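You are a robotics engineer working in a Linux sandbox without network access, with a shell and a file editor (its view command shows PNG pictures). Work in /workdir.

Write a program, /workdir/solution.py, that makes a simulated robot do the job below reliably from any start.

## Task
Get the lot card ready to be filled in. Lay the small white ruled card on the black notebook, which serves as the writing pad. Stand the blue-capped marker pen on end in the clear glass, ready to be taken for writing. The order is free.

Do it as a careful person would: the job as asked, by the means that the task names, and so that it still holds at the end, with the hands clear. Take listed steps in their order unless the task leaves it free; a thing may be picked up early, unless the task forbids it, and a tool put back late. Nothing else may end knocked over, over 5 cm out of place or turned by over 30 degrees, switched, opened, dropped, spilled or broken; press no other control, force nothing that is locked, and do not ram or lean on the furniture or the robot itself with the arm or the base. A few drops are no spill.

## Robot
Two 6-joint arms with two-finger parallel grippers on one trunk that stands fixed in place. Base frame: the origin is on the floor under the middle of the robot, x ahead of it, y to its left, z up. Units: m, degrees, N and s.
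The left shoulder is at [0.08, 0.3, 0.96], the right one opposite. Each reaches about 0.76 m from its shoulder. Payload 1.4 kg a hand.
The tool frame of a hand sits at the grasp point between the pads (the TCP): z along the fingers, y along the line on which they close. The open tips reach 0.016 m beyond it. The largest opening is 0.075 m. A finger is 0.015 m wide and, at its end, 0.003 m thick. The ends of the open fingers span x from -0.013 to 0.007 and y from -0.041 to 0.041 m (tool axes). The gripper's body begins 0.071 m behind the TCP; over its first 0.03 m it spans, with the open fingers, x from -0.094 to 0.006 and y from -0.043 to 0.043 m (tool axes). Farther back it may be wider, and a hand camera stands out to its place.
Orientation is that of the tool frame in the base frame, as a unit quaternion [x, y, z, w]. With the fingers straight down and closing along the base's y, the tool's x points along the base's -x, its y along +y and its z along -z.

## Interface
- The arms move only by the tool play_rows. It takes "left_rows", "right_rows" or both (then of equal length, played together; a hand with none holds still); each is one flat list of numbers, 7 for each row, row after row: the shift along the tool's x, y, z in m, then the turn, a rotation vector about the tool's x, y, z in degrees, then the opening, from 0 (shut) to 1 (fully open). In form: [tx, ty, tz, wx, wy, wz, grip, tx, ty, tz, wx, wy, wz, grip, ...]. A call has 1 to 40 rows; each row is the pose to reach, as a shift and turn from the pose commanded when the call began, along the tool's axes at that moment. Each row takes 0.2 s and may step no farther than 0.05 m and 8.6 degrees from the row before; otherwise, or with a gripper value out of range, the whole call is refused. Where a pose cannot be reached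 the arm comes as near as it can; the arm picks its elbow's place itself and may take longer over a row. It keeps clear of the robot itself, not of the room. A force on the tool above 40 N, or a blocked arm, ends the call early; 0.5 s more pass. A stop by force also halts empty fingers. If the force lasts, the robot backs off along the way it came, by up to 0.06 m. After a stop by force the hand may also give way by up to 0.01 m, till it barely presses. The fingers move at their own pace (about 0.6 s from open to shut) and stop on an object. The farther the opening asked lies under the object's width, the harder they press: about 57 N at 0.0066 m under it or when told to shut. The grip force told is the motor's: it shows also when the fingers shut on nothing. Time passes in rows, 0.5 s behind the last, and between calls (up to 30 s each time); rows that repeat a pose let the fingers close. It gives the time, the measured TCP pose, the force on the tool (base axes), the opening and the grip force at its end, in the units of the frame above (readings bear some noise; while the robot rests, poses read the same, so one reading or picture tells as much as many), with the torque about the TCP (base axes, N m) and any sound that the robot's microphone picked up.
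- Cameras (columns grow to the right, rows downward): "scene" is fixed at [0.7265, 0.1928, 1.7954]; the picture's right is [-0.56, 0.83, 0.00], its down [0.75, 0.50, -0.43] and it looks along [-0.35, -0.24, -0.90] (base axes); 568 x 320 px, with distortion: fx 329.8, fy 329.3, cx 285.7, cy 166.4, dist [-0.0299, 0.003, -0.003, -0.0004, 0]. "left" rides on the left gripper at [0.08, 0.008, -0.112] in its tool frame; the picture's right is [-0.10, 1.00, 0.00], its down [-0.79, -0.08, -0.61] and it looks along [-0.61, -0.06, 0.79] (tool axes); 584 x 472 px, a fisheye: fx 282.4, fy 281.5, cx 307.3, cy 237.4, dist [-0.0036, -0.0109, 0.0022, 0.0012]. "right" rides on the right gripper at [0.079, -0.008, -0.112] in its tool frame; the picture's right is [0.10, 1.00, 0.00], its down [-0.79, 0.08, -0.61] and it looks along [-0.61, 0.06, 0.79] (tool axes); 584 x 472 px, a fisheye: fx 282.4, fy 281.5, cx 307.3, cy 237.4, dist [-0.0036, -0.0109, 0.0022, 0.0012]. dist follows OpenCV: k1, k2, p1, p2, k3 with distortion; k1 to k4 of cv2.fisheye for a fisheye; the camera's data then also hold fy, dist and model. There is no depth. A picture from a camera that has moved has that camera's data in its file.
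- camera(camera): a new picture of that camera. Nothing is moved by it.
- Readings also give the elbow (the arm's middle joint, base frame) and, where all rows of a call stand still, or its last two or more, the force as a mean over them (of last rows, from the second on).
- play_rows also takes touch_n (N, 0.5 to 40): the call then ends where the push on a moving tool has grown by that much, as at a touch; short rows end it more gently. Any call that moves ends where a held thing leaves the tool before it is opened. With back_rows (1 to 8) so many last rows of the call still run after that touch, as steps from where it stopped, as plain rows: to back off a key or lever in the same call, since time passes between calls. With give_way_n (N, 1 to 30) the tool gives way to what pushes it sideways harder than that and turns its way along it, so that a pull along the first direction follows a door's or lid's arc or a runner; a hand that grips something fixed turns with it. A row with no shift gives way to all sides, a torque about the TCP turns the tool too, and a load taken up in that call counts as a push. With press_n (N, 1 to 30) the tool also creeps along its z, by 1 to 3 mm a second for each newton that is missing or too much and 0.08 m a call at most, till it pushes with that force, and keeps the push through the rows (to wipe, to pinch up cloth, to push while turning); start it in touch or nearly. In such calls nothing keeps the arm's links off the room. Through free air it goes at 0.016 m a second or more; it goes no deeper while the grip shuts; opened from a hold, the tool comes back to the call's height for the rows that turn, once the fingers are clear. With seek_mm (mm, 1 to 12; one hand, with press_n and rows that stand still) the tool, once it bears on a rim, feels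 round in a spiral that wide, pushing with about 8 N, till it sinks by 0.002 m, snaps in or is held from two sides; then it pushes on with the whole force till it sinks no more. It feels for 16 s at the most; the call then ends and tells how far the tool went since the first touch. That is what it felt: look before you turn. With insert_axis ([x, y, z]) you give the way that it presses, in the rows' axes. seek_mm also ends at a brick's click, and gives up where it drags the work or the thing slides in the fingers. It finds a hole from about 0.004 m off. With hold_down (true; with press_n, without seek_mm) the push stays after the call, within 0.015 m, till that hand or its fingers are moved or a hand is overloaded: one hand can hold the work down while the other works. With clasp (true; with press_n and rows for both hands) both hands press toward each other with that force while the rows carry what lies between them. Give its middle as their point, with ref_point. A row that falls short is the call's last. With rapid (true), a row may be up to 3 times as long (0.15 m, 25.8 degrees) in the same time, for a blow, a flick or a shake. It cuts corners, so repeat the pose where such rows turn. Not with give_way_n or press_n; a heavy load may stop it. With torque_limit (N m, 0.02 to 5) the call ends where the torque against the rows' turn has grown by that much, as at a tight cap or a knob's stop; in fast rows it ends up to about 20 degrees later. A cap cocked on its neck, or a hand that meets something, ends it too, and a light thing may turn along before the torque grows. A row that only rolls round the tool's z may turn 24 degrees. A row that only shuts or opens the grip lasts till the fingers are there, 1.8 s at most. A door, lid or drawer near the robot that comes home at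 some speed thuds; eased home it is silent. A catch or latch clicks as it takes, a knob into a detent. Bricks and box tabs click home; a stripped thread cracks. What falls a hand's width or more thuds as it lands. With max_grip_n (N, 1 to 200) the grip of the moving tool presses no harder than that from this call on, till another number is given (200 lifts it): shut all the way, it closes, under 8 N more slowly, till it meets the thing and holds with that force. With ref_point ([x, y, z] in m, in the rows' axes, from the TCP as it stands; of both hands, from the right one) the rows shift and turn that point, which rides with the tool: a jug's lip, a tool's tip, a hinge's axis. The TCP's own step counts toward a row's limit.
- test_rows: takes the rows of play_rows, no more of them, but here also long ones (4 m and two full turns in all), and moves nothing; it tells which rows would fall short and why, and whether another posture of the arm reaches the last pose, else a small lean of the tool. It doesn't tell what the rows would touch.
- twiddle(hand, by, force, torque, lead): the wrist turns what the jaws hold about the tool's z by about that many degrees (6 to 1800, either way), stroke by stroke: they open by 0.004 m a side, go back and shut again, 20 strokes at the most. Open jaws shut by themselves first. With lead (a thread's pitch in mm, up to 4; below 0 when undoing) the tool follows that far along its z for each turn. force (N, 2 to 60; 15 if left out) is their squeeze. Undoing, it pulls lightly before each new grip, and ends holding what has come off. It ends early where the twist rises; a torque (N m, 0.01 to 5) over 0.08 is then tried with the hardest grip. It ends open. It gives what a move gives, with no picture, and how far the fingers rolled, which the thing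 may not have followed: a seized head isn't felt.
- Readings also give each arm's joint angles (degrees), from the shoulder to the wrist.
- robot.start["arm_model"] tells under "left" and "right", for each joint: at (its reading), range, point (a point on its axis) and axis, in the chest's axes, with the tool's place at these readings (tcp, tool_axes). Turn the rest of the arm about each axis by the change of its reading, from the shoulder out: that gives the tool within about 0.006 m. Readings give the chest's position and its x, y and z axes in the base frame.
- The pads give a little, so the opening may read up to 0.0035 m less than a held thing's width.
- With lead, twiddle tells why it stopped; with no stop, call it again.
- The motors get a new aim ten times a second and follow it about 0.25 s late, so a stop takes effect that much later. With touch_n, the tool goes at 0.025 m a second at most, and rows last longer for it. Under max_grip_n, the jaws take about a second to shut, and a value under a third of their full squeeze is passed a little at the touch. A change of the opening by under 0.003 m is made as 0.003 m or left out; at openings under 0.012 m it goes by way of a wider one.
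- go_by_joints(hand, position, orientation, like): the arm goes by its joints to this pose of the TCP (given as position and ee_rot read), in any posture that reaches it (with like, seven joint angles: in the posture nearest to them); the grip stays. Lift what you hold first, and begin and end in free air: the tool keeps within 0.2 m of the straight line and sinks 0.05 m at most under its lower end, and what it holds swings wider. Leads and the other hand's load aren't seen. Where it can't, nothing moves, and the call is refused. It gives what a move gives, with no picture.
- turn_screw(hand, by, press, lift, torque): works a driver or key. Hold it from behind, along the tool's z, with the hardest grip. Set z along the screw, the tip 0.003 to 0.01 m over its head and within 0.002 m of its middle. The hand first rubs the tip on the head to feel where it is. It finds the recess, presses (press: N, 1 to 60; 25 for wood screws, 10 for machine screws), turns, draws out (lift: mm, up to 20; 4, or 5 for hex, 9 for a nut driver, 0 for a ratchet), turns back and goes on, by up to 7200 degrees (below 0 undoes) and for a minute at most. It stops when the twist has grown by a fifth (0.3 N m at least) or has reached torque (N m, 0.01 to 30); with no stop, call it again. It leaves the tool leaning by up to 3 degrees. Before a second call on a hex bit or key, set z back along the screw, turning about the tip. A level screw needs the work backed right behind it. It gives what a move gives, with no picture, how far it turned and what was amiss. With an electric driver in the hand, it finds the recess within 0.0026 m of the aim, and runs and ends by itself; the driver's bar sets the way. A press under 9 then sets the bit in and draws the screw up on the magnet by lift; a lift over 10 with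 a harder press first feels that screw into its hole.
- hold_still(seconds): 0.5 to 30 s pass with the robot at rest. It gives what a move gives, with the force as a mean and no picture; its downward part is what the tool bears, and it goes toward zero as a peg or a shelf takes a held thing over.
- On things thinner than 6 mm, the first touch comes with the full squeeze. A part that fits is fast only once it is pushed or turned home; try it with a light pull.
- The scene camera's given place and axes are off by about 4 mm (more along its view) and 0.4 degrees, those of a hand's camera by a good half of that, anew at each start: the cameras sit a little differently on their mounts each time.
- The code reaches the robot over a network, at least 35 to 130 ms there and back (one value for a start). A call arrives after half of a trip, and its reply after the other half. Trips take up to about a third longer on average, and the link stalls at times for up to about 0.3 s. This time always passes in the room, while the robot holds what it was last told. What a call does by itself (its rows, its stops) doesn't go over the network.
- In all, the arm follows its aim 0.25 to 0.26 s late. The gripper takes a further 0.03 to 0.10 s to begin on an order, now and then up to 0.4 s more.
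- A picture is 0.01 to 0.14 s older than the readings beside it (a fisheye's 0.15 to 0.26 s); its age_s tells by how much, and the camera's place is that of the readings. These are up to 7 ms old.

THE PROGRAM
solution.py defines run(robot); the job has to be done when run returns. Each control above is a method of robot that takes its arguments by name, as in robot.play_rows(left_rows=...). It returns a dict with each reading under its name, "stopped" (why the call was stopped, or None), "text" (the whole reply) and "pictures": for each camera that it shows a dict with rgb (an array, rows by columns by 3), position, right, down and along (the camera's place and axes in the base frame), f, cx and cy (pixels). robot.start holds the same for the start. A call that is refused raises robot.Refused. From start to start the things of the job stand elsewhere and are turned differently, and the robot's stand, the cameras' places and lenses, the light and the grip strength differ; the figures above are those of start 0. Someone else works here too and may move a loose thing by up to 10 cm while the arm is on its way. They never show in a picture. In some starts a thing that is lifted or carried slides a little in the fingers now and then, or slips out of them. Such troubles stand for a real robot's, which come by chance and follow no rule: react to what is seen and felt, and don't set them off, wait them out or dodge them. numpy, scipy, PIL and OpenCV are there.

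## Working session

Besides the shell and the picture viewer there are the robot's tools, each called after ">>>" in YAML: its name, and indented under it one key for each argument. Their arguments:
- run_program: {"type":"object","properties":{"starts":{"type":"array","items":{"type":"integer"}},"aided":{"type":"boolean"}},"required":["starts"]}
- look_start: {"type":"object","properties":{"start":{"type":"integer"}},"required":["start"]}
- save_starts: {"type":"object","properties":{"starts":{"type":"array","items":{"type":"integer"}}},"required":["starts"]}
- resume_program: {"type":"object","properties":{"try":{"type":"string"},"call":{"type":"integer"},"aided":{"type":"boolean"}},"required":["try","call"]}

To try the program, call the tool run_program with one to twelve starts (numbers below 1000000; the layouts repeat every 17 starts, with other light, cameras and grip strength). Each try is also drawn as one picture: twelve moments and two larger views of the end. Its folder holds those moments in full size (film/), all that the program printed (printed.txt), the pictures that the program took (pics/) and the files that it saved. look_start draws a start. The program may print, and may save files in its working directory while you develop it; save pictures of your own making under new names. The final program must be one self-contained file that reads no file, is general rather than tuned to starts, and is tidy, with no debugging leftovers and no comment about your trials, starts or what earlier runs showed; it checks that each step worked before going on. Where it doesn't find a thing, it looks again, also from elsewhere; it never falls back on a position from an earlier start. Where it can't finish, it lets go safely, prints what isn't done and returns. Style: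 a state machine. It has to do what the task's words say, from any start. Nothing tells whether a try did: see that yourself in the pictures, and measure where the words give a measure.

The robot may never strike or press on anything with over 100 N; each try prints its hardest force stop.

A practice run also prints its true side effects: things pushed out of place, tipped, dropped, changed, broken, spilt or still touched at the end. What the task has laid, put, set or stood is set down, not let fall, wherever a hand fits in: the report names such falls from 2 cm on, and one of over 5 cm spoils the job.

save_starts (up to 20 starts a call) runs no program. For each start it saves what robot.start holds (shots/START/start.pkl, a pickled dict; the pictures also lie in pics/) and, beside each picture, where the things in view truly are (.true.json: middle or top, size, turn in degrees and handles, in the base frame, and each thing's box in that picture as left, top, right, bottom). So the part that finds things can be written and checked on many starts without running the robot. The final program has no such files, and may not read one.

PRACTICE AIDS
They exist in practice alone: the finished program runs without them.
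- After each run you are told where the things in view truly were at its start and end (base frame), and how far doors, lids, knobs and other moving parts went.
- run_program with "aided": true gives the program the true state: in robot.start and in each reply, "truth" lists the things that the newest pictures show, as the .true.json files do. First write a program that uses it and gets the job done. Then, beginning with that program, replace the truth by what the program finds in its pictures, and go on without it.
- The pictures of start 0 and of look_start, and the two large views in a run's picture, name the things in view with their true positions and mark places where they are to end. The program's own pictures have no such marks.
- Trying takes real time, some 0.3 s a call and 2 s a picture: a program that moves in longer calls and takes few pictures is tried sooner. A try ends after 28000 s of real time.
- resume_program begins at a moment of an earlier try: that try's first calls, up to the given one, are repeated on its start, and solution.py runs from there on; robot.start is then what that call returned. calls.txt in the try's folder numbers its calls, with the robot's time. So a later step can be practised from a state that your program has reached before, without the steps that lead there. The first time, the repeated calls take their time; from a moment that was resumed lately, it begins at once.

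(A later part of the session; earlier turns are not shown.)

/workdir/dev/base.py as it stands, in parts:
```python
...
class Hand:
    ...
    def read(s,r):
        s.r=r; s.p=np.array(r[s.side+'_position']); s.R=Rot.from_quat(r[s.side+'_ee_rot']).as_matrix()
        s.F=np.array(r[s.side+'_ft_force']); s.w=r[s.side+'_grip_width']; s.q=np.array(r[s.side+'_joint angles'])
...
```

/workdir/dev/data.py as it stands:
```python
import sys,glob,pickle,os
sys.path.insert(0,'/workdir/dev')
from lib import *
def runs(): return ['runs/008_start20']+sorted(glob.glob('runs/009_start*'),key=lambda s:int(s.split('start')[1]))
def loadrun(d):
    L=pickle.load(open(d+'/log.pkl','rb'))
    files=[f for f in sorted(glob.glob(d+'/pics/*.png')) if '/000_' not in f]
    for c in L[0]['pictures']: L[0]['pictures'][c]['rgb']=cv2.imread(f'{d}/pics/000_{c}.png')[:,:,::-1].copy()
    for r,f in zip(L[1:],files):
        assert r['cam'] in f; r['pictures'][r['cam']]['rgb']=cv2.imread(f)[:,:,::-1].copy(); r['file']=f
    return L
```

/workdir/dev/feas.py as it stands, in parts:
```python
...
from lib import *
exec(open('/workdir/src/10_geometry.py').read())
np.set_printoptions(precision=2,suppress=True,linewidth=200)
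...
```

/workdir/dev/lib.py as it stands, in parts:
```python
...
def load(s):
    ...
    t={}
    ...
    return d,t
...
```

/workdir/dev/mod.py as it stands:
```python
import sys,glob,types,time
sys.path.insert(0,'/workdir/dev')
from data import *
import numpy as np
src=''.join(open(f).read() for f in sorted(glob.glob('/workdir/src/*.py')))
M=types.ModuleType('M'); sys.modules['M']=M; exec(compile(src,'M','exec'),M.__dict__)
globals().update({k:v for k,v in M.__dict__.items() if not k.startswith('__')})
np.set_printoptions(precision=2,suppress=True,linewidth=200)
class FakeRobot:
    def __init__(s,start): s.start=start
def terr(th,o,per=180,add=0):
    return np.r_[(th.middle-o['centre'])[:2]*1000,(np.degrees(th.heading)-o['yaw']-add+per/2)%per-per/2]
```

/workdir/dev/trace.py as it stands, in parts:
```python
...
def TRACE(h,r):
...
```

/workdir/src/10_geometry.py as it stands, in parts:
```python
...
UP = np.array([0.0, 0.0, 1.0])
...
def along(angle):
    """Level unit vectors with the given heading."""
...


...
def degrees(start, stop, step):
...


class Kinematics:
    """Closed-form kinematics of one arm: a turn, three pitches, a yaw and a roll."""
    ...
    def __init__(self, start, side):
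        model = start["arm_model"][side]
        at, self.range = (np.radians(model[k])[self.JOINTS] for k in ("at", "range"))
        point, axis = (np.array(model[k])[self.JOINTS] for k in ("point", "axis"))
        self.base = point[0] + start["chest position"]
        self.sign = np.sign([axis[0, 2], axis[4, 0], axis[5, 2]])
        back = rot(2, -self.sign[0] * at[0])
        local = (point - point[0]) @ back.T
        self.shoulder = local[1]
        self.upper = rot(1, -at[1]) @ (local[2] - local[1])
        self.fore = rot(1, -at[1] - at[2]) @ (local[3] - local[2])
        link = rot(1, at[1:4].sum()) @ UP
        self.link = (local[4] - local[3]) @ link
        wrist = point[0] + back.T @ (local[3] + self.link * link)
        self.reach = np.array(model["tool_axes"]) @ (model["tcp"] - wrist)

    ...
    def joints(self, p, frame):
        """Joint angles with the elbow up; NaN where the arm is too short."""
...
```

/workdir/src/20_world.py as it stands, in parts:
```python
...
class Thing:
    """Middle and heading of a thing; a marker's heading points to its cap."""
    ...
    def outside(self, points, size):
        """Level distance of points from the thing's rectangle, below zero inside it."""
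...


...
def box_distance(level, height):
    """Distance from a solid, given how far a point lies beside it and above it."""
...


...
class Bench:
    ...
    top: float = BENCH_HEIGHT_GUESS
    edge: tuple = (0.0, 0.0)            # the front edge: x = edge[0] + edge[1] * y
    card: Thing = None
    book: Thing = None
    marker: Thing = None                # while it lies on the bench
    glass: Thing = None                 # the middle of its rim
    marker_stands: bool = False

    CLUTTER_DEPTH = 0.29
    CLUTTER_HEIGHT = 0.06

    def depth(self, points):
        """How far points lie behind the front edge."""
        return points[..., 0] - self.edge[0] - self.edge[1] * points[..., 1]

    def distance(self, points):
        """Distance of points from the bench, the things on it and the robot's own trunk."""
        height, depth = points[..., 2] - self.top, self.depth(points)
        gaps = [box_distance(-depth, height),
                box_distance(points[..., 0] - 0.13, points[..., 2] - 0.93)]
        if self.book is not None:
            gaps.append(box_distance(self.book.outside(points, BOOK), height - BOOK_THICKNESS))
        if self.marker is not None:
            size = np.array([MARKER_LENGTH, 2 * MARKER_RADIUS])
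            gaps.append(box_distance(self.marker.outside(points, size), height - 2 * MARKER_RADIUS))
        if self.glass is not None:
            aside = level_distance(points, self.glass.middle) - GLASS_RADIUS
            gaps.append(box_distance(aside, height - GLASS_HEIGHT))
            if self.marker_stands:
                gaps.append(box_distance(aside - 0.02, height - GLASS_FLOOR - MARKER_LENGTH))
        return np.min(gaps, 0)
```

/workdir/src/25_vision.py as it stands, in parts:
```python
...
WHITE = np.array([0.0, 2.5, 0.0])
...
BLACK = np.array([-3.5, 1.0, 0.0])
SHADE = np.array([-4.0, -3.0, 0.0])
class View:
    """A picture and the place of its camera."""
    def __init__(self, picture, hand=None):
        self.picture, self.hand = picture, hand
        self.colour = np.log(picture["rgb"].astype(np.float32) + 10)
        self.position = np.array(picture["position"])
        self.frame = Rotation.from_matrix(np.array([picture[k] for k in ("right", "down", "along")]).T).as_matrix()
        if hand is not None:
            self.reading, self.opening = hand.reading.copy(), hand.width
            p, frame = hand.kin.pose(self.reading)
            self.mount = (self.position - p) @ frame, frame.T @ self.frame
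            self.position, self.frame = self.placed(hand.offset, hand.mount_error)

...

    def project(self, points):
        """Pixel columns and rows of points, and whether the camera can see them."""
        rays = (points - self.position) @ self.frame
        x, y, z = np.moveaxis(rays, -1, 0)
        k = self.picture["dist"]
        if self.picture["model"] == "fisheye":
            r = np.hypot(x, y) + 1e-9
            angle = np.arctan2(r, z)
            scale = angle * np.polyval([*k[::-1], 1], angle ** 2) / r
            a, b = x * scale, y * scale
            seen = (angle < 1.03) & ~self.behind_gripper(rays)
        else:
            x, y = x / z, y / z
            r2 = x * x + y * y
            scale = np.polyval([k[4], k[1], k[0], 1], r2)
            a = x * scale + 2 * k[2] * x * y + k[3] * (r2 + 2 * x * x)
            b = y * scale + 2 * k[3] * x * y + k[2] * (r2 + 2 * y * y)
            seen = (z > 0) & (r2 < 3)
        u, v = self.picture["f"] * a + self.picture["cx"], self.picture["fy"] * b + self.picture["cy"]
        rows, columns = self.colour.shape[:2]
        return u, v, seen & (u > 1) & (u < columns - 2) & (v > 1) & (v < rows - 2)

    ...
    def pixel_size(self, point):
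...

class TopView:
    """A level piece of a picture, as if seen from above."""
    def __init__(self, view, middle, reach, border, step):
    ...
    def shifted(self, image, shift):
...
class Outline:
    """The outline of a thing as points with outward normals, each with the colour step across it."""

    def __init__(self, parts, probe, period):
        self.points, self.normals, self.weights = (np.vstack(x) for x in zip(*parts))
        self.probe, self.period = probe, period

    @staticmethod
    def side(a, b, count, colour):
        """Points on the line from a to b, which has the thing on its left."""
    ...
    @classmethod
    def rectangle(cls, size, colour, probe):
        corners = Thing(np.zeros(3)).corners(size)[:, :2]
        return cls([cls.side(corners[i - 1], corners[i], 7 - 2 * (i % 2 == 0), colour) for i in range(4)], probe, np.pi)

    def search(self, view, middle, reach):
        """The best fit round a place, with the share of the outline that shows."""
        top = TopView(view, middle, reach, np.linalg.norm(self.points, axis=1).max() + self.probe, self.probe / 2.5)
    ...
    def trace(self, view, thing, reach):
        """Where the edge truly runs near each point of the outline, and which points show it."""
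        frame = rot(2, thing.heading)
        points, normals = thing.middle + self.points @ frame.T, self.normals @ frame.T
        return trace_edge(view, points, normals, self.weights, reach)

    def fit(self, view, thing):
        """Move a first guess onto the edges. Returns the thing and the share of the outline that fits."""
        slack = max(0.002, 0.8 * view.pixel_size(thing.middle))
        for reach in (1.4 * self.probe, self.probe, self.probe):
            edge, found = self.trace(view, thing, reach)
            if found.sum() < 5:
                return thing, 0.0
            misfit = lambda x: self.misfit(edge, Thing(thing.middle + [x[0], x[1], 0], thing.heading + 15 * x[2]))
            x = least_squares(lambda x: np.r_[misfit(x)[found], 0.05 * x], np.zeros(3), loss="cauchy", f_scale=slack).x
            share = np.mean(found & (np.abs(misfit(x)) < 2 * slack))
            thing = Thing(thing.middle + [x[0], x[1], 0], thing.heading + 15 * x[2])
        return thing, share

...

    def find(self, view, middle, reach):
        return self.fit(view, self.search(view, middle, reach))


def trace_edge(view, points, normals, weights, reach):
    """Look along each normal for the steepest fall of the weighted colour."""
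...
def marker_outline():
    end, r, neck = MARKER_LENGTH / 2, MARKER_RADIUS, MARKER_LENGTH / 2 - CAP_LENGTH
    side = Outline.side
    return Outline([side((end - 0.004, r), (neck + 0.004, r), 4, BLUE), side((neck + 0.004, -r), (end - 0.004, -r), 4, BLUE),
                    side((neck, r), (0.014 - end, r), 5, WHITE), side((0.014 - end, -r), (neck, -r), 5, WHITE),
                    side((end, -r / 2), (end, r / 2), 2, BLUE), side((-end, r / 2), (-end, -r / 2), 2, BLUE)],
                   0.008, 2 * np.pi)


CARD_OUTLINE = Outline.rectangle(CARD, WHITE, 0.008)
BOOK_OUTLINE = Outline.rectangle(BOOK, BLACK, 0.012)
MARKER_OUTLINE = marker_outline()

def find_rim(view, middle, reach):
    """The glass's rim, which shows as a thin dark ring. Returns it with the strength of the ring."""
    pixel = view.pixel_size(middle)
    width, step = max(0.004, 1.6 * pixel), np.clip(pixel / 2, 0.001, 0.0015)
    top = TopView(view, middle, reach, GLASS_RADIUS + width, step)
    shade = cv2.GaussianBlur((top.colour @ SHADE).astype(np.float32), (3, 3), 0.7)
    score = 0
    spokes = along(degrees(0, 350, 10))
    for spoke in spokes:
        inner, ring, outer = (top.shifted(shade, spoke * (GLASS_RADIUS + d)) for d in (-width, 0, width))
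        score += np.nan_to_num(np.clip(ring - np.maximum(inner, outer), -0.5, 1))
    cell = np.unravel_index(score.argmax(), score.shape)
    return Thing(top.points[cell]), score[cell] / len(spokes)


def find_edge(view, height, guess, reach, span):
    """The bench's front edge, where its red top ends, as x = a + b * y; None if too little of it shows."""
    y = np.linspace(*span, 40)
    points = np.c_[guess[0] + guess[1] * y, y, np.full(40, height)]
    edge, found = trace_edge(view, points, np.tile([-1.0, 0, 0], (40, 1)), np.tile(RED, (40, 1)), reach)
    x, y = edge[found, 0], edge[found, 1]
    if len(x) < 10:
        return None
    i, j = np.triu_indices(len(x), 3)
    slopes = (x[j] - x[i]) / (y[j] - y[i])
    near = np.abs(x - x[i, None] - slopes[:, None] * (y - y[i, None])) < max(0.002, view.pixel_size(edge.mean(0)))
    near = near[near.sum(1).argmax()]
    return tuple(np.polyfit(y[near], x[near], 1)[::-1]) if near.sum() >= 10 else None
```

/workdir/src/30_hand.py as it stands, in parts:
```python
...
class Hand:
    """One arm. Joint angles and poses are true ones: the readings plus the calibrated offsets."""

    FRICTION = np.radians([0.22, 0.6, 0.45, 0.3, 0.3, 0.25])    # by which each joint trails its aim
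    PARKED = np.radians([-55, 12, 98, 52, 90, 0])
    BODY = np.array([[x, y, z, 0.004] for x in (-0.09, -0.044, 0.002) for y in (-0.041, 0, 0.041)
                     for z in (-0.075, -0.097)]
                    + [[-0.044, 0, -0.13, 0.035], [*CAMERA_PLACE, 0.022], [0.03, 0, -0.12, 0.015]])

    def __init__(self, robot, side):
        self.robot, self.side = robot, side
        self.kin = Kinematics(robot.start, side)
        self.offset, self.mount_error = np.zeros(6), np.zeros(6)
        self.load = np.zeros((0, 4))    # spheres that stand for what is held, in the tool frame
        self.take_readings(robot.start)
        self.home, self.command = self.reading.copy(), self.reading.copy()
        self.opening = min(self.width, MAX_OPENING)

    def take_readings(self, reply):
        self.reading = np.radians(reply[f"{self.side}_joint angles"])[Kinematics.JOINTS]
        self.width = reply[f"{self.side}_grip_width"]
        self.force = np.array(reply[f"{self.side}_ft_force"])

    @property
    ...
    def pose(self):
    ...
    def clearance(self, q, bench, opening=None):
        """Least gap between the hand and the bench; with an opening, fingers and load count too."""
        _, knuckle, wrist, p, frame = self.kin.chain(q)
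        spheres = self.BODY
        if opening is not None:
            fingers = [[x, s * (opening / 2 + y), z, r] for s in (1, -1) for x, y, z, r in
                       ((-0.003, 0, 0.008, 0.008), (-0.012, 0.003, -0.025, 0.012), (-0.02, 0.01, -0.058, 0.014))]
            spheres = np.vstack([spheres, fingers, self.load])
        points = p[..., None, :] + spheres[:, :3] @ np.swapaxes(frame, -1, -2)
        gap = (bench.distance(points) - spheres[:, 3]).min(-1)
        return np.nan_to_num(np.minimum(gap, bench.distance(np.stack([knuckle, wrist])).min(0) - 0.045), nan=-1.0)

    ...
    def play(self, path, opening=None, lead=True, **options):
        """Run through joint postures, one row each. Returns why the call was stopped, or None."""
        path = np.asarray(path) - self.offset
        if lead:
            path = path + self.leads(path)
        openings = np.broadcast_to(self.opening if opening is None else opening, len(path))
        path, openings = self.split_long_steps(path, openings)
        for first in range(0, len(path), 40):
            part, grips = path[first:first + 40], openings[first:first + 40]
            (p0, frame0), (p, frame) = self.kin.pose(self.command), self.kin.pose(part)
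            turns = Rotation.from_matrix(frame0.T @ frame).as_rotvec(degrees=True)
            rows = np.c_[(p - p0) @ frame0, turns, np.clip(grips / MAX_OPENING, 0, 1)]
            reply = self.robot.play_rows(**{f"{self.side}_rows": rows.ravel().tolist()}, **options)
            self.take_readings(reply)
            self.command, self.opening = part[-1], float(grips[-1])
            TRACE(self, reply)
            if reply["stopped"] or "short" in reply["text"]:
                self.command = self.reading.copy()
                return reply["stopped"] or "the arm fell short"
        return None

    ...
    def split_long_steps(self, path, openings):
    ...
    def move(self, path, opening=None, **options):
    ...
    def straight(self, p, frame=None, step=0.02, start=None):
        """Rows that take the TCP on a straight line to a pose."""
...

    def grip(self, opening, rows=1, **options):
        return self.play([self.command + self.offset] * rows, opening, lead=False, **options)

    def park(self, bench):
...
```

View /workdir/v/a.png

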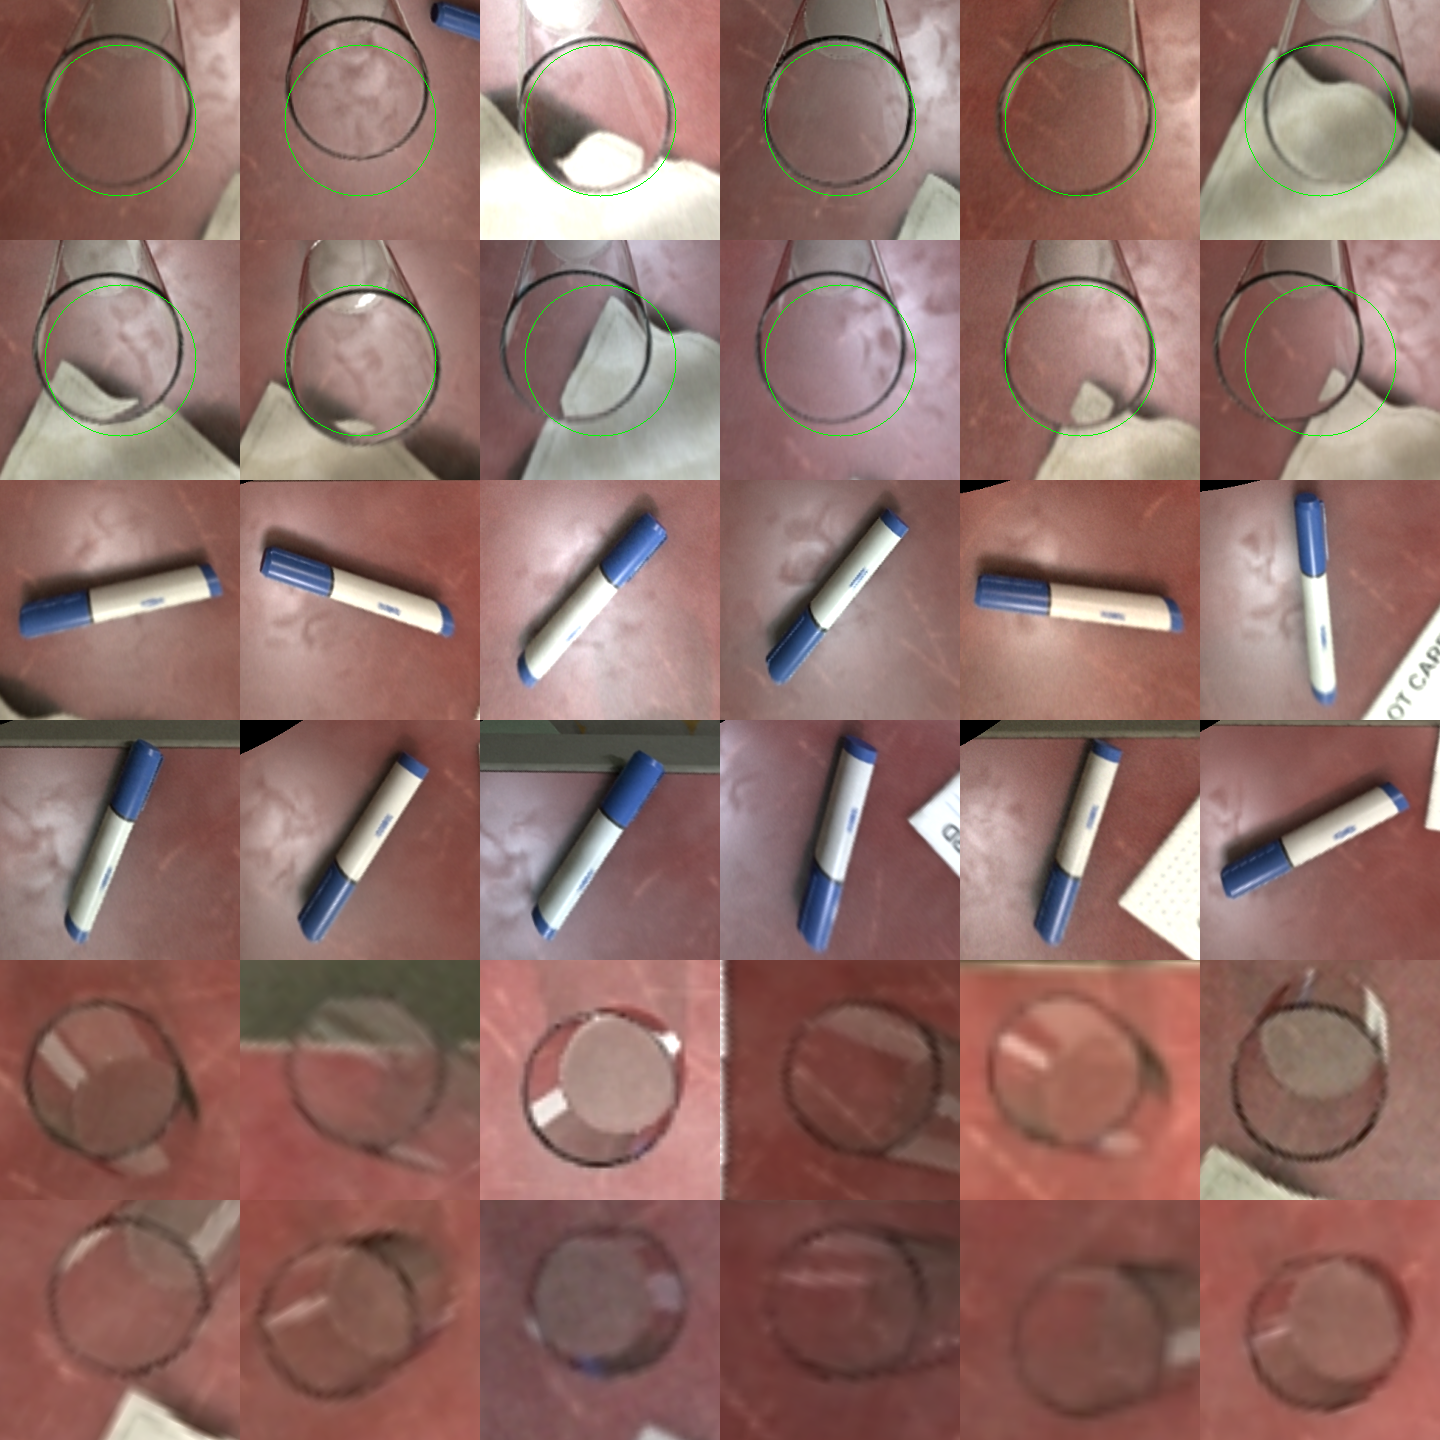

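```bash
cd /workdir && mkdir -p old && cp -r src old/src1 && cat > src/00_head.py <<'E'
"""Stand the marker in the glass and lay the lot card on the notebook.

The job is a state machine (class Job). Lengths are in metres, angles in radians,
places in the base frame.
"""
from copy import copy
from dataclasses import dataclass, replace
from enum import Enum, auto

import cv2
import numpy as np
from scipy.ndimage import gaussian_filter1d
from scipy.optimize import least_squares
from scipy.spatial.transform import Rotation

# Sizes of the things.
CARD = np.array([0.127, 0.076])
CARD_THICKNESS = 0.0015
BOOK = np.array([0.210, 0.152])
BOOK_THICKNESS = 0.013
MARKER_LENGTH = 0.135
MARKER_RADIUS = 0.009
CAP_LENGTH = 0.047
GLASS_RADIUS = 0.038
GLASS_HEIGHT = 0.092
GLASS_FLOOR = 0.012
BENCH_HEIGHT_GUESS = 0.78               # only for the first look; the height is then measured

# The gripper, in its tool frame.
MAX_OPENING = 0.075
TIP = 0.016
CAMERA_PLACE = np.array([0.08, 0.0, -0.112])
CLEAR_VIEW = np.array([-0.24, 0.0, 0.97])   # a line of sight that the fingers do not hide

# The handling.
MARKER_HOLD = 0.02                      # from the held end of the marker to the fingers
MARKER_OPENING = 0.05
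OVER_MARKER = 0.06
OVER_GLASS = 0.105
CARD_OPENING = 0.055
BEFORE_CARD = 0.045
EDGE_GAP = 0.008                        # from the end of the red top to the lower fingertip
CARD_REST = 0.011                       # least way from there to the middle of the overhanging card
LAY_DIP = np.radians(25)                # slope of the card as its far edge touches down
LEAVE_DIP = np.radians(40)              # slope of the lower finger as it slips out from under the card


class StepFailed(Exception):
    """A step did not work; the job looks at the bench again and goes on from what it sees."""
E
python - <<'E'
s=open('/workdir/src/20_world.py').read()
s=s.replace('''    CLUTTER_DEPTH = 0.29
    CLUTTER_HEIGHT = 0.06

''','')
s=s.replace('''    def distance(self, points):''','''    def on_book(self, point):
        return self.book is not None and self.book.outside(point, BOOK) < 0

    def raised(self, point, height):
        """The place at a height over the bench or, where the notebook lies, over the notebook."""
        return np.r_[point[:2], self.top + height + BOOK_THICKNESS * self.on_book(point)]

    def distance(self, points):''')
s=s.replace('''        height, depth = points[..., 2] - self.top, self.depth(points)
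        gaps = [box_distance(-depth, height),
                box_distance(points[..., 0] - 0.13, points[..., 2] - 0.93)]
''','''        trunk = box_distance(points[..., 0] - 0.13, points[..., 2] - 0.93)
        top = box_distance(-self.depth(points), points[..., 2] - self.top)
        return np.minimum(np.minimum(trunk, top), self.distance_from_things(points))

    def distance_from_things(self, points):
        height = points[..., 2] - self.top
        gaps = [np.full(height.shape, np.inf)]
''')
open('/workdir/src/20_world.py','w').write(s)

s=open('/workdir/src/10_geometry.py').read()
s=s.replace('''        self.base = point[0] + start["chest position"]
''','''        self.base = point[0] + start["chest position"]
''')
open('/workdir/src/10_geometry.py','w').write(s)

s=open('/workdir/src/30_hand.py').read()
s=s.replace('''            TRACE(self, reply)
''','')
s=s.replace('''        self.offset, self.mount_error = np.zeros(6), np.zeros(6)
''','''        self.nominal = Kinematics(robot.start, side)
        self.offset, self.mount_error = np.zeros(6), np.zeros(6)
        self.calibrated = False
''')
s=s.replace('''        self.force = np.array(reply[f"{self.side}_ft_force"])
''','')
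s=s.replace('''                    + [[-0.044, 0, -0.13, 0.035], [*CAMERA_PLACE, 0.022], [0.03, 0, -0.12, 0.015]])
''','''                    + [[-0.044, 0, -0.13, 0.035], [*CAMERA_PLACE, 0.022], [0.03, 0, -0.12, 0.015]])
    FINGER = np.array([[0, 0, 0.009, 0.007], [-0.008, 0, -0.008, 0.011], [-0.008, 0.006, -0.035, 0.012],
                       [-0.026, 0, -0.03, 0.012], [-0.012, 0.011, -0.058, 0.014], [-0.048, 0.004, -0.055, 0.014]])
''')
s=s.replace('''            fingers = [[x, s * (opening / 2 + y), z, r] for s in (1, -1) for x, y, z, r in
                       ((-0.003, 0, 0.008, 0.008), (-0.012, 0.003, -0.025, 0.012), (-0.02, 0.01, -0.058, 0.014))]
            spheres = np.vstack([spheres, fingers, self.load])
''','''            finger = self.FINGER + [0, opening / 2, 0, 0]
            spheres = np.vstack([spheres, finger, finger * [1, -1, 1, 1], self.load])
''')
s=s.replace('''        """Run through joint postures, one row each. Returns why the call was stopped, or None."""''','''        """Run through joint postures, one row each, and come to rest. Returns why the call was stopped, or None."""''')
s=s.replace('''        path, openings = self.split_long_steps(path, openings)
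''','''        path, openings = (np.concatenate([x, x[-1:], x[-1:]]) for x in self.split_long_steps(path, openings))
''')
s=s.replace('''    def grip(self, opening, rows=1, **options):
        return self.play([self.command + self.offset] * rows, opening, lead=False, **options)
''','''    def go(self, p, frame, step=0.02, opening=None):
        self.move(self.straight(p, frame, step), opening)

    def relax(self, press=0.0):
        """Take the tension out of the soft joints, so that the hand does not spring on when it comes free."""
        p, frame = self.pose
        self.move([self.kin.joints(p - press * UP, frame)], lead=False)

    def grip(self, opening, rows=4):
        """Open or shut the fingers gently, with the arm still."""
        self.move([self.command + self.offset] * rows, np.linspace(self.opening, opening, rows + 1)[1:], lead=False)
''')
open('/workdir/src/30_hand.py','w').write(s)

s=open('/workdir/src/25_vision.py').read()
s=s.replace("p, frame = hand.kin.pose(self.reading)","p, frame = hand.nominal.pose(self.reading)")
s=s.replace('''    def project(self, points):''','''    def seen_from(self, origin, frame):
        """The same view, with places told in another frame."""
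        view = copy(self)
        view.position, view.frame = (self.position - origin) @ frame, frame.T @ self.frame
        return view

    def project(self, points):''')
s=s.replace('''    def __init__(self, parts, probe, period):
        self.points, self.normals, self.weights = (np.vstack(x) for x in zip(*parts))
        self.probe, self.period = probe, period
''','''    def __init__(self, parts, height, thickness, period, slack, enough):
        self.points, self.normals, self.weights = (np.vstack(x) for x in zip(*parts))
        self.height, self.thickness = height, thickness     # of the outline over the bench; of upright sides
        self.period, self.slack, self.enough = period, slack, enough
        self.probe = 0.008 + thickness / 3
''')
s=s.replace('''    def rectangle(cls, size, colour, probe):
        corners = Thing(np.zeros(3)).corners(size)[:, :2]
        return cls([cls.side(corners[i - 1], corners[i], 7 - 2 * (i % 2 == 0), colour) for i in range(4)], probe, np.pi)

    def search(self, view, middle, reach):
        """The best fit round a place, with the share of the outline that shows."""''','''    def rectangle(cls, size, thickness, colour, slack, enough):
        corners = Thing(np.zeros(3)).corners(size)[:, :2]
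        sides = [cls.side(corners[i - 1], corners[i], 7 if i % 2 else 5, colour) for i in range(4)]
        return cls(sides, thickness, thickness, np.pi, slack, enough)

    def search(self, view, middle, reach):
        """The place and heading, round a given place, at which most of the outline shows."""''')
s=s.replace('''        return trace_edge(view, points, normals, self.weights, reach)
''','''        points[((view.position - points) * normals).sum(1) > 0, 2] -= self.thickness
        return trace_edge(view, points, normals, self.weights, reach)
''')
s=s.replace("slack = max(0.002, 0.8","slack = max(self.slack, 0.8")
s=s.replace('''    def find(self, view, middle, reach):
        return self.fit(view, self.search(view, middle, reach))
''','''    def find(self, view, middle, reach):
        thing, share = self.fit(view, self.search(view, middle, reach))
        return thing if share >= self.enough else None
''')
s=s.replace('''                   0.008, 2 * np.pi)''','''                   MARKER_RADIUS, 0.0, 2 * np.pi, 0.003, 0.6)''')
s=s.replace('''CARD_OUTLINE = Outline.rectangle(CARD, WHITE, 0.008)
BOOK_OUTLINE = Outline.rectangle(BOOK, BLACK, 0.012)''','''CARD_OUTLINE = Outline.rectangle(CARD, CARD_THICKNESS, WHITE, 0.0015, 0.6)
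BOOK_OUTLINE = Outline.rectangle(BOOK, BOOK_THICKNESS, BLACK, 0.003, 0.5)''')
a=s.index("def find_rim("); b=s.index("def find_edge(")
s=s[:a]+'''class Rim:
    """The glass shows by its rim, a thin dark ring."""

    height = GLASS_HEIGHT
    enough = 0.25
    SPOKES = along(degrees(0, 350, 10))

    def search(self, view, middle, reach):
        """The strongest ring round a place, and its strength."""
        pixel = view.pixel_size(middle)
        width, step = max(0.004, 1.6 * pixel), np.clip(pixel / 2, 0.001, 0.0015)
        top = TopView(view, middle, reach, GLASS_RADIUS + step + width, step)
        shade = cv2.GaussianBlur((top.colour @ SHADE).astype(np.float32), (3, 3), 0.7)
        score = 0
        for spoke in self.SPOKES:
            inner, outer, *ring = (top.shifted(shade, spoke * (GLASS_RADIUS + d)) for d in (-width, width, -0.001, 0.001))
            score += np.nan_to_num(np.clip(np.maximum(*ring) - np.maximum(inner, outer), -0.5, 1))
        cell = np.unravel_index(score.argmax(), score.shape)
        return Thing(top.points[cell]), score[cell] / len(self.SPOKES)

    def find(self, view, middle, reach):
        thing, strength = self.search(view, middle, reach)
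        return thing if strength >= self.enough else None


RIM = Rim()


'''+s[b:]
open('/workdir/src/25_vision.py','w').write(s)
E
cat > dev/t_false.py <<'E'
from mod import *
import mod
TC=pickle.load(open('dev/true_cal.pkl','rb'))
F={'lot card':(CARD_OUTLINE,.085),'notebook':(BOOK_OUTLINE,.16),'marker pen':(MARKER_OUTLINE,.08),'tumbler':(RIM,.05)}
def score(f,v,mid,reach):
    mid=np.r_[mid[:2],.781+f.height]
    if f is RIM: return f.search(v,mid,reach)
    return f.fit(v,f.search(v,mid,reach))
def blank(v,o,rad,z):
    a=along(degrees(0,350,10)); P=np.vstack([np.r_[o['centre'][:2],zz]+a*rad for zz in (.782,z)]); u,vv,_=v.project(P)
    m=np.zeros(v.colour.shape[:2],np.uint8); cv2.fillConvexPoly(m,cv2.convexHull(np.c_[u,vv].astype(np.int32)),1)
    w=copy(v); w.colour=v.colour.copy(); w.colour[m>0]=np.nan; return w
R={(n,k):[] for n in F for k in ('scene','hand')}
for d in runs():
    L=loadrun(d)
    for n,(f,rad) in F.items():
        r=L[1]; v=View(r['pictures']['scene']); o=r['all'][n]; mid=np.array([.58,0,0]); th,s=score(f,v,mid,(.2,.6))
        th2,s2=score(f,blank(v,o,rad,.781+f.height),mid,(.2,.6)); R[n,'scene'].append((s,s2,np.linalg.norm((th.middle-o['centre'])[:2])))
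        if s2>.7*f.enough: print(d,n,'false',s2,th2.middle)
        if n=='notebook' or (d,'right') not in TC: continue
        r=L[{'lot card':8,'marker pen':10,'tumbler':11}[n]]; h=Hand(FakeRobot(L[0]),'right'); h.offset=TC[d,'right'][:6]; h.mount_error=TC[d,'right'][6:12]; h.reading=r['q']
        v=View(r['pictures']['right'],h); o=r['all'][n]; mid=np.array(o['centre']); th,s=score(f,v,mid,.14); th2,s2=score(f,blank(v,o,rad,.781+f.height),mid,.14); R[n,'hand'].append((s,s2,np.linalg.norm((th.middle-o['centre'])[:2])))
for k,x in R.items():
    if x: x=np.array(x); print(k,'true',np.sort(x[:,0]),'\n    false',np.sort(x[:,1])[-5:],'err',x[:,2].max().round(4))
E
python dev/t_false.py
```

```text
runs/008_start20 lot card false 0.5 [ 0.49 -0.57  0.78]
runs/008_start20 notebook false 0.5 [ 0.36 -0.12  0.79]
runs/008_start20 marker pen false 0.5909090909090909 [0.77 0.39 0.79]
runs/009_start0 lot card false 0.5 [ 0.76 -0.39  0.78]
runs/009_start0 marker pen false 0.7272727272727273 [0.64 0.02 0.79]
runs/009_start1 notebook false 0.4166666666666667 [ 0.64 -0.18  0.79]
runs/009_start1 marker pen false 0.5454545454545454 [0.52 0.04 0.79]
runs/009_start2 lot card false 0.5 [ 0.76 -0.29  0.78]
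runs/009_start2 marker pen false 0.7272727272727273 [0.56 0.11 0.79]
runs/009_start4 lot card false 0.5 [ 0.76 -0.3   0.78]
runs/009_start4 marker pen false 0.45454545454545453 [0.77 0.41 0.79]
runs/009_start4 tumbler false 0.1756994 [0.78 0.31 0.87]
runs/009_start5 lot card false 0.5 [ 0.77 -0.4   0.78]
runs/009_start5 marker pen false 0.5 [0.78 0.28 0.79]
runs/009_start5 tumbler false 0.19865778 [0.75 0.54 0.87]
runs/009_start6 lot card false 0.5 [ 0.74 -0.26  0.78]
runs/009_start6 marker pen false 0.45454545454545453 [0.74 0.4  0.79]
runs/009_start7 lot card false 0.5 [ 0.77 -0.31  0.78]
runs/009_start7 marker pen false 0.7727272727272727 [0.5  0.06 0.79]
runs/009_start7 tumbler false 0.22572497 [0.73 0.39 0.87]
runs/009_start10 lot card false 0.5 [ 0.75 -0.29  0.78]
runs/009_start10 marker pen false 0.6363636363636364 [0.61 0.05 0.79]
runs/009_start10 tumbler false 0.19347133 [0.72 0.35 0.87]
runs/009_start11 lot card false 0.5 [ 0.76 -0.29  0.78]
runs/009_start11 marker pen false 0.45454545454545453 [0.78 0.41 0.79]
runs/009_start11 tumbler false 0.29917023 [0.73 0.42 0.87]
runs/009_start12 lot card false 0.5 [ 0.57 -0.59  0.78]
runs/009_start12 marker pen false 0.6818181818181818 [ 0.65 -0.03  0.79]
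runs/009_start13 lot card false 0.5 [ 0.78 -0.29  0.78]
runs/009_start13 marker pen false 0.6818181818181818 [0.56 0.08 0.79]
runs/009_start16 lot card false 0.5 [ 0.77 -0.34  0.78]
runs/009_start16 marker pen false 0.5909090909090909 [0.46 0.08 0.79]
runs/009_start16 tumbler false 0.18074465 [0.78 0.26 0.87]
('lot card', 'scene') true [0.96 1.   1.   1.   1.   1.   1.   1.   1.   1.   1.   1.   1.  ] 
    false [0.5 0.5 0.5 0.5 0.5] err 0.0125
('lot card', 'hand') true [1. 1. 1. 1. 1. 1. 1. 1. 1. 1. 1. 1.] 
    false [0.29 0.29 0.29 0.33 0.38] err 0.0071
('notebook', 'scene') true [0.79 0.79 0.83 0.88 0.88 0.92 0.96 0.96 1.   1.   1.   1.   1.  ] 
    false [0.29 0.29 0.33 0.42 0.5 ] err 0.0152
('marker pen', 'scene') true [0.95 0.95 1.   1.   1.   1.   1.   1.   1.   1.   1.   1.   1.  ] 
    false [0.68 0.68 0.73 0.73 0.77] err 0.0136
('marker pen', 'hand') true [0.86 0.91 0.91 0.95 1.   1.   1.   1.   1.   1.   1.   1.  ] 
    false [0.36 0.36 0.36 0.41 0.5 ] err 0.0063
('tumbler', 'scene') true [0.23 0.48 0.51 0.53 0.57 0.62 0.67 0.67 0.68 0.69 0.79 0.79 0.84] 
    false [0.18 0.19 0.2  0.23 0.3 ] err 0.0127
('tumbler', 'hand') true [0.72 0.73 0.75 0.81 0.86 0.87 0.91 0.94 0.95 0.98 1.   1.  ] 
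    false [0.14 0.15 0.15 0.19 0.2 ] err 0.018
```

```bash
cd /workdir && cat src/25_vision.py | sed -n 1,215p && cat src/35_plan.py | head -70
```

```text
# ---------------------------------------------------------------- seeing

# Weights on the logarithms of red, green and blue, scaled so that a clear edge has a step of one.
WHITE = np.array([0.0, 2.5, 0.0])
BLUE = np.array([-1.4, 0.0, 1.4])
RED = np.array([3.5, -3.5, 0.0])
BLACK = np.array([-3.5, 1.0, 0.0])
SHADE = np.array([-4.0, -3.0, 0.0])


class View:
    """A picture and the place of its camera."""

    def __init__(self, picture, hand=None):
        self.picture, self.hand = picture, hand
        self.colour = np.log(picture["rgb"].astype(np.float32) + 10)
        self.position = np.array(picture["position"])
        self.frame = Rotation.from_matrix(np.array([picture[k] for k in ("right", "down", "along")]).T).as_matrix()
        if hand is not None:
            self.reading, self.opening = hand.reading.copy(), hand.width
            p, frame = hand.nominal.pose(self.reading)
            self.mount = (self.position - p) @ frame, frame.T @ self.frame
            self.position, self.frame = self.placed(hand.offset, hand.mount_error)

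    def placed(self, offset, mount_error):
        """Place and axes of a hand's camera, given the errors of the joints and of its mount."""
        p, frame = self.hand.kin.pose(self.reading + offset)
        tilt = Rotation.from_rotvec(mount_error[3:]).as_matrix()
        return p + frame @ (self.mount[0] + mount_error[:3]), frame @ tilt @ self.mount[1]

    def seen_from(self, origin, frame):
        """The same view, with places told in another frame."""
        view = copy(self)
        view.position, view.frame = (self.position - origin) @ frame, frame.T @ self.frame
        return view

    def project(self, points):
        """Pixel columns and rows of points, and whether the camera can see them."""
        rays = (points - self.position) @ self.frame
        x, y, z = np.moveaxis(rays, -1, 0)
        k = self.picture["dist"]
        if self.picture["model"] == "fisheye":
            r = np.hypot(x, y) + 1e-9
            angle = np.arctan2(r, z)
            scale = angle * np.polyval([*k[::-1], 1], angle ** 2) / r
            a, b = x * scale, y * scale
            seen = (angle < 1.03) & ~self.behind_gripper(rays)
        else:
            x, y = x / z, y / z
            r2 = x * x + y * y
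            scale = np.polyval([k[4], k[1], k[0], 1], r2)
            a = x * scale + 2 * k[2] * x * y + k[3] * (r2 + 2 * x * x)
            b = y * scale + 2 * k[3] * x * y + k[2] * (r2 + 2 * y * y)
            seen = (z > 0) & (r2 < 3)
        u, v = self.picture["f"] * a + self.picture["cx"], self.picture["fy"] * b + self.picture["cy"]
        rows, columns = self.colour.shape[:2]
        return u, v, seen & (u > 1) & (u < columns - 2) & (v > 1) & (v < rows - 2)

    def behind_gripper(self, rays):
        """Which lines of sight meet the fingers or the palm, judged where they cross the fingers' front."""
        origin, way = self.mount[0], rays @ self.mount[1].T
        slope = way[..., 1:] / np.maximum(-way[..., :1], 1e-6)
        y, z = np.moveaxis(origin[1:] + (origin[0] - 0.005) * slope, -1, 0)
        depth = TIP + 0.005 - z
        between = (np.maximum(np.abs(y), np.abs(y + 0.3 * depth * slope[..., 0])) < self.opening / 2 - 0.003) & (depth < 0.065)
        beside = (np.abs(y) > self.opening / 2 + 0.007 + 0.45 * depth) & (depth < 0.065)
        return (depth > 0) & ~between & ~beside

    def sample(self, points):
        """Colours at an array of points; NaN where they are out of view."""
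        u, v, seen = self.project(points)
        colours = cv2.remap(self.colour, u.astype(np.float32), v.astype(np.float32), cv2.INTER_LINEAR)
        colours[~seen] = np.nan
        return colours

    def pixel_size(self, point):
        return np.linalg.norm(point - self.position) / self.picture["f"]


class TopView:
    """A level piece of a picture, as if seen from above."""

    def __init__(self, view, middle, reach, border, step):
        self.step, self.border = step, int(border / step) + 2
        nx, ny = (int(r / step) + self.border for r in np.broadcast_to(reach, 2))
        cells = np.mgrid[-nx:nx + 1, -ny:ny + 1, 0:1][..., 0]
        points = middle + np.moveaxis(cells, 0, -1) * step
        self.colour = view.sample(points)
        self.points = self.shifted(points, (0, 0))

    def shifted(self, image, shift):
        i, j = (self.border + int(round(s / self.step)) for s in shift[:2])
        return image[i:i + image.shape[0] - 2 * self.border, j:j + image.shape[1] - 2 * self.border]


class Outline:
    """The outline of a thing as points with outward normals, each with the colour step across it."""

    def __init__(self, parts, height, thickness, period, slack, enough):
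        self.points, self.normals, self.weights = (np.vstack(x) for x in zip(*parts))
        self.height, self.thickness = height, thickness     # of the outline over the bench; of upright sides
        self.period, self.slack, self.enough = period, slack, enough
        self.probe = 0.008 + thickness / 3

    @staticmethod
    def side(a, b, count, colour):
        """Points on the line from a to b, which has the thing on its left."""
        a, b = np.r_[a, 0], np.r_[b, 0]
        points = a + (np.arange(count)[:, None] + 0.5) / count * (b - a)
        return points, np.tile(np.cross(unit(b - a), UP), (count, 1)), np.tile(colour, (count, 1))

    @classmethod
    def rectangle(cls, size, thickness, colour, slack, enough):
        corners = Thing(np.zeros(3)).corners(size)[:, :2]
        sides = [cls.side(corners[i - 1], corners[i], 7 if i % 2 else 5, colour) for i in range(4)]
        return cls(sides, thickness, thickness, np.pi, slack, enough)

    def search(self, view, middle, reach):
        """The place and heading, round a given place, at which most of the outline shows."""
        top = TopView(view, middle, reach, np.linalg.norm(self.points, axis=1).max() + self.probe, self.probe / 2.5)
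        images = {tuple(w): (top.colour @ w).astype(np.float32) for w in np.unique(self.weights, axis=0)}
        best, thing = -np.inf, None
        for heading in np.arange(0, self.period, np.radians(5)):
            points, probes = (x @ rot(2, heading).T for x in (self.points, self.probe * self.normals))
            score = 0
            for point, probe, weights in zip(points, probes, self.weights):
                image = images[tuple(weights)]
                score += np.fmin(np.fmax(top.shifted(image, point - probe) - top.shifted(image, point + probe), 0), 1.2)
            cell = np.unravel_index(score.argmax(), score.shape)
            if score[cell] > best:
                best, thing = score[cell], Thing(top.points[cell], heading)
        return thing

    def trace(self, view, thing, reach):
        """Where the edge truly runs near each point of the outline, and which points show it."""
        frame = rot(2, thing.heading)
        points, normals = thing.middle + self.points @ frame.T, self.normals @ frame.T
        points[((view.position - points) * normals).sum(1) > 0, 2] -= self.thickness
        return trace_edge(view, points, normals, self.weights, reach)

    def fit(self, view, thing):
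        """Move a first guess onto the edges. Returns the thing and the share of the outline that fits."""
        slack = max(self.slack, 0.8 * view.pixel_size(thing.middle))
        for reach in (1.4 * self.probe, self.probe, self.probe):
            edge, found = self.trace(view, thing, reach)
            if found.sum() < 5:
                return thing, 0.0
            misfit = lambda x: self.misfit(edge, Thing(thing.middle + [x[0], x[1], 0], thing.heading + 15 * x[2]))
            x = least_squares(lambda x: np.r_[misfit(x)[found], 0.05 * x], np.zeros(3), loss="cauchy", f_scale=slack).x
            share = np.mean(found & (np.abs(misfit(x)) < 2 * slack))
            thing = Thing(thing.middle + [x[0], x[1], 0], thing.heading + 15 * x[2])
        return thing, share

    def misfit(self, edge, thing):
        return (((edge - thing.middle) @ rot(2, thing.heading) - self.points) * self.normals).sum(1)

    def find(self, view, middle, reach):
        thing, share = self.fit(view, self.search(view, middle, reach))
        return thing if share >= self.enough else None


def trace_edge(view, points, normals, weights, reach):
    """Look along each normal for the steepest fall of the weighted colour."""
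    step = view.pixel_size(points.mean(0)) / 3
    width = 6
    count = int(reach / step) + 1
    offsets = step * np.arange(-count - width, count + width + 1)
    colours = view.sample(points[:, None] + offsets[:, None] * normals[:, None])
    profile = np.einsum("nkc,nc->nk", colours, weights)
    slope = np.nan_to_num(-gaussian_filter1d(profile, 2.5, order=1, truncate=2.4))[:, width - 1:1 - width]
    k, n = slope[:, 1:-1].argmax(1) + 1, np.arange(len(points))
    before, peak, after = slope[n, k - 1], slope[n, k], slope[n, k + 1]
    shift = np.clip(0.5 * (before - after) / np.minimum(before - 2 * peak + after, -1e-9), -1, 1)
    found = (profile[n, k - 1] - profile[n, k - 1 + 2 * width] > 0.5) & (peak > np.maximum(before, after))
    return points + (offsets[k + width - 1] + shift * step)[:, None] * normals, found


def marker_outline():
    end, r, neck = MARKER_LENGTH / 2, MARKER_RADIUS, MARKER_LENGTH / 2 - CAP_LENGTH
    side = Outline.side
    return Outline([side((end - 0.004, r), (neck + 0.004, r), 4, BLUE), side((neck + 0.004, -r), (end - 0.004, -r), 4, BLUE),
                    side((neck, r), (0.014 - end, r), 5, WHITE), side((0.014 - end, -r), (neck, -r), 5, WHITE),
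                    side((end, -r / 2), (end, r / 2), 2, BLUE), side((-end, r / 2), (-end, -r / 2), 2, BLUE)],
                   MARKER_RADIUS, 0.0, 2 * np.pi, 0.003, 0.6)


CARD_OUTLINE = Outline.rectangle(CARD, CARD_THICKNESS, WHITE, 0.0015, 0.6)
BOOK_OUTLINE = Outline.rectangle(BOOK, BOOK_THICKNESS, BLACK, 0.003, 0.5)
MARKER_OUTLINE = marker_outline()


class Rim:
    """The glass shows by its rim, a thin dark ring."""

    height = GLASS_HEIGHT
    enough = 0.25
    SPOKES = along(degrees(0, 350, 10))

    def search(self, view, middle, reach):
        """The strongest ring round a place, and its strength."""
        pixel = view.pixel_size(middle)
        width, step = max(0.004, 1.6 * pixel), np.clip(pixel / 2, 0.001, 0.0015)
        top = TopView(view, middle, reach, GLASS_RADIUS + step + width, step)
        shade = cv2.GaussianBlur((top.colour @ SHADE).astype(np.float32), (3, 3), 0.7)
        score = 0
        for spoke in self.SPOKES:
            inner, outer, *ring = (top.shifted(shade, spoke * (GLASS_RADIUS + d)) for d in (-width, width, -0.001, 0.001))
            score += np.nan_to_num(np.clip(np.maximum(*ring) - np.maximum(inner, outer), -0.5, 1))
        cell = np.unravel_index(score.argmax(), score.shape)
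        return Thing(top.points[cell]), score[cell] / len(self.SPOKES)

    def find(self, view, middle, reach):
        thing, strength = self.search(view, middle, reach)


# ---------------------------------------------------------------- planning

def tip_drop(frame, opening):
    """How far the lowest point of the fingertips lies under the TCP."""
    slope = frame[..., 2, :]
    return -TIP * slope[..., 2] + 0.004 * np.abs(slope[..., 0]) + (opening / 2 + 0.003) * np.abs(slope[..., 1])


def pose_cost(hand, bench, p, frame, gap, opening=None):
    """Strain of the arm at these poses; infinite out of reach or too near to something."""
    q = hand.kin.joints(p, frame)
    cost = hand.strain(q)
    fine = np.isfinite(cost)
    cost[fine] += np.where(hand.clearance(q[fine], bench, opening) > gap, 0, np.inf)
    return cost


def plan_standing(hand, bench, foot, way):
    """How to stand a held marker in the glass, given its foot and the way to it in the tool frame.

    Returns the cost, the TCP with the foot on the glass's floor, and the tool frame."""
    heading, side_lean, fore_lean = grid(degrees(-180, 170, 10), degrees(-7, 7, 7), degrees(-14, 14, 7))
    upright = Rotation.align_vectors([-UP, [0, 1, 0]], [way, [0, 1, 0]], [100, 1])[0].as_matrix()
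    frame = rot(2, heading) @ rot(0, side_lean) @ rot(1, fore_lean) @ upright
    shaft = -frame @ way
    floor = bench.glass.middle - (GLASS_HEIGHT - GLASS_FLOOR) * (UP + shaft * [0.5, 0.5, 0])
    p = floor - frame @ foot
    cost = (pose_cost(hand, bench, p, frame, 0.015) + pose_cost(hand, bench, p + OVER_GLASS * shaft, frame, 0.03)
            + 25 * (side_lean ** 2 + fore_lean ** 2))
    best = cost.argmin()
    return cost[best], p[best], frame[best]


def plan_marker_grasp(hand, bench, to_stand=True):
    """How to take the lying marker near one end so that it can be stood in the glass.

    Returns the cost, the TCP, the tool frame and the heading from the held end to the foot."""
    marker, rest = bench.marker, replace(bench, marker=None)
    best = np.inf, None, None, None
    by_butt, bank = grid([0, 1], degrees(-25, 25, 5))
    heading = marker.heading + np.pi * (1 - by_butt)
    for roll, slope in zip(*grid([0, np.pi], degrees(-20, 50, 10))):
        frame = rot(2, heading) @ rot(0, bank) @ aim(0, slope, roll)
        back = (tip_drop(frame, 2 * MARKER_RADIUS) - MARKER_RADIUS) / -frame[:, 2, 2]
        p = marker.middle - along(heading) * (MARKER_LENGTH / 2 - MARKER_HOLD) - back[:, None] * frame[..., 2]
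        cost = (pose_cost(hand, rest, p, frame, 0.008) + pose_cost(hand, rest, p + 0.025 * UP, frame, 0.008, MARKER_OPENING)
                + pose_cost(hand, rest, p + OVER_MARKER * UP, frame, 0.015, MARKER_OPENING)
                + 30 * bank ** 2 + (slope - 0.3) ** 2 + 1.5 * by_butt)
        k = cost.argmin()
        if cost[k] < best[0] and to_stand:
            way = along(heading[k]) @ frame[k]
            cost += plan_standing(hand, rest, (marker.middle - p[k]) @ frame[k] + way * MARKER_LENGTH / 2, way)[0]
        if cost[k] < best[0]:
            best = cost[k], p[k], frame[k], heading[k]
    return best


def plan_slide(hand, bench, point, shift):
    """How to press on a point with the shut fingers and draw it along. Returns cost, TCP and tool frame."""
    swing, tilt, roll = grid(degrees(-30, 30, 15), degrees(10, 38, 4), degrees(-20, 20, 20))
    frame = aim(hand.radial(point) + swing, tilt, roll)
    p = point - frame[..., 2] * TIP * [1, 1, 0] + tip_drop(frame, -0.006)[:, None] * UP
    cost = 2 * swing ** 2 + 3 * tilt ** 2 + 8 * roll ** 2
    for part in (0, 0.25, 0.5, 0.75, 1):
        cost += pose_cost(hand, bench, p + part * shift, frame, 0.012) / 2
        cost += pose_cost(hand, bench, p + part * shift + 0.03 * UP, frame, 0.012, 0.0) / 2
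    best = cost.argmin()
    return cost[best], p[best], frame[best]
```

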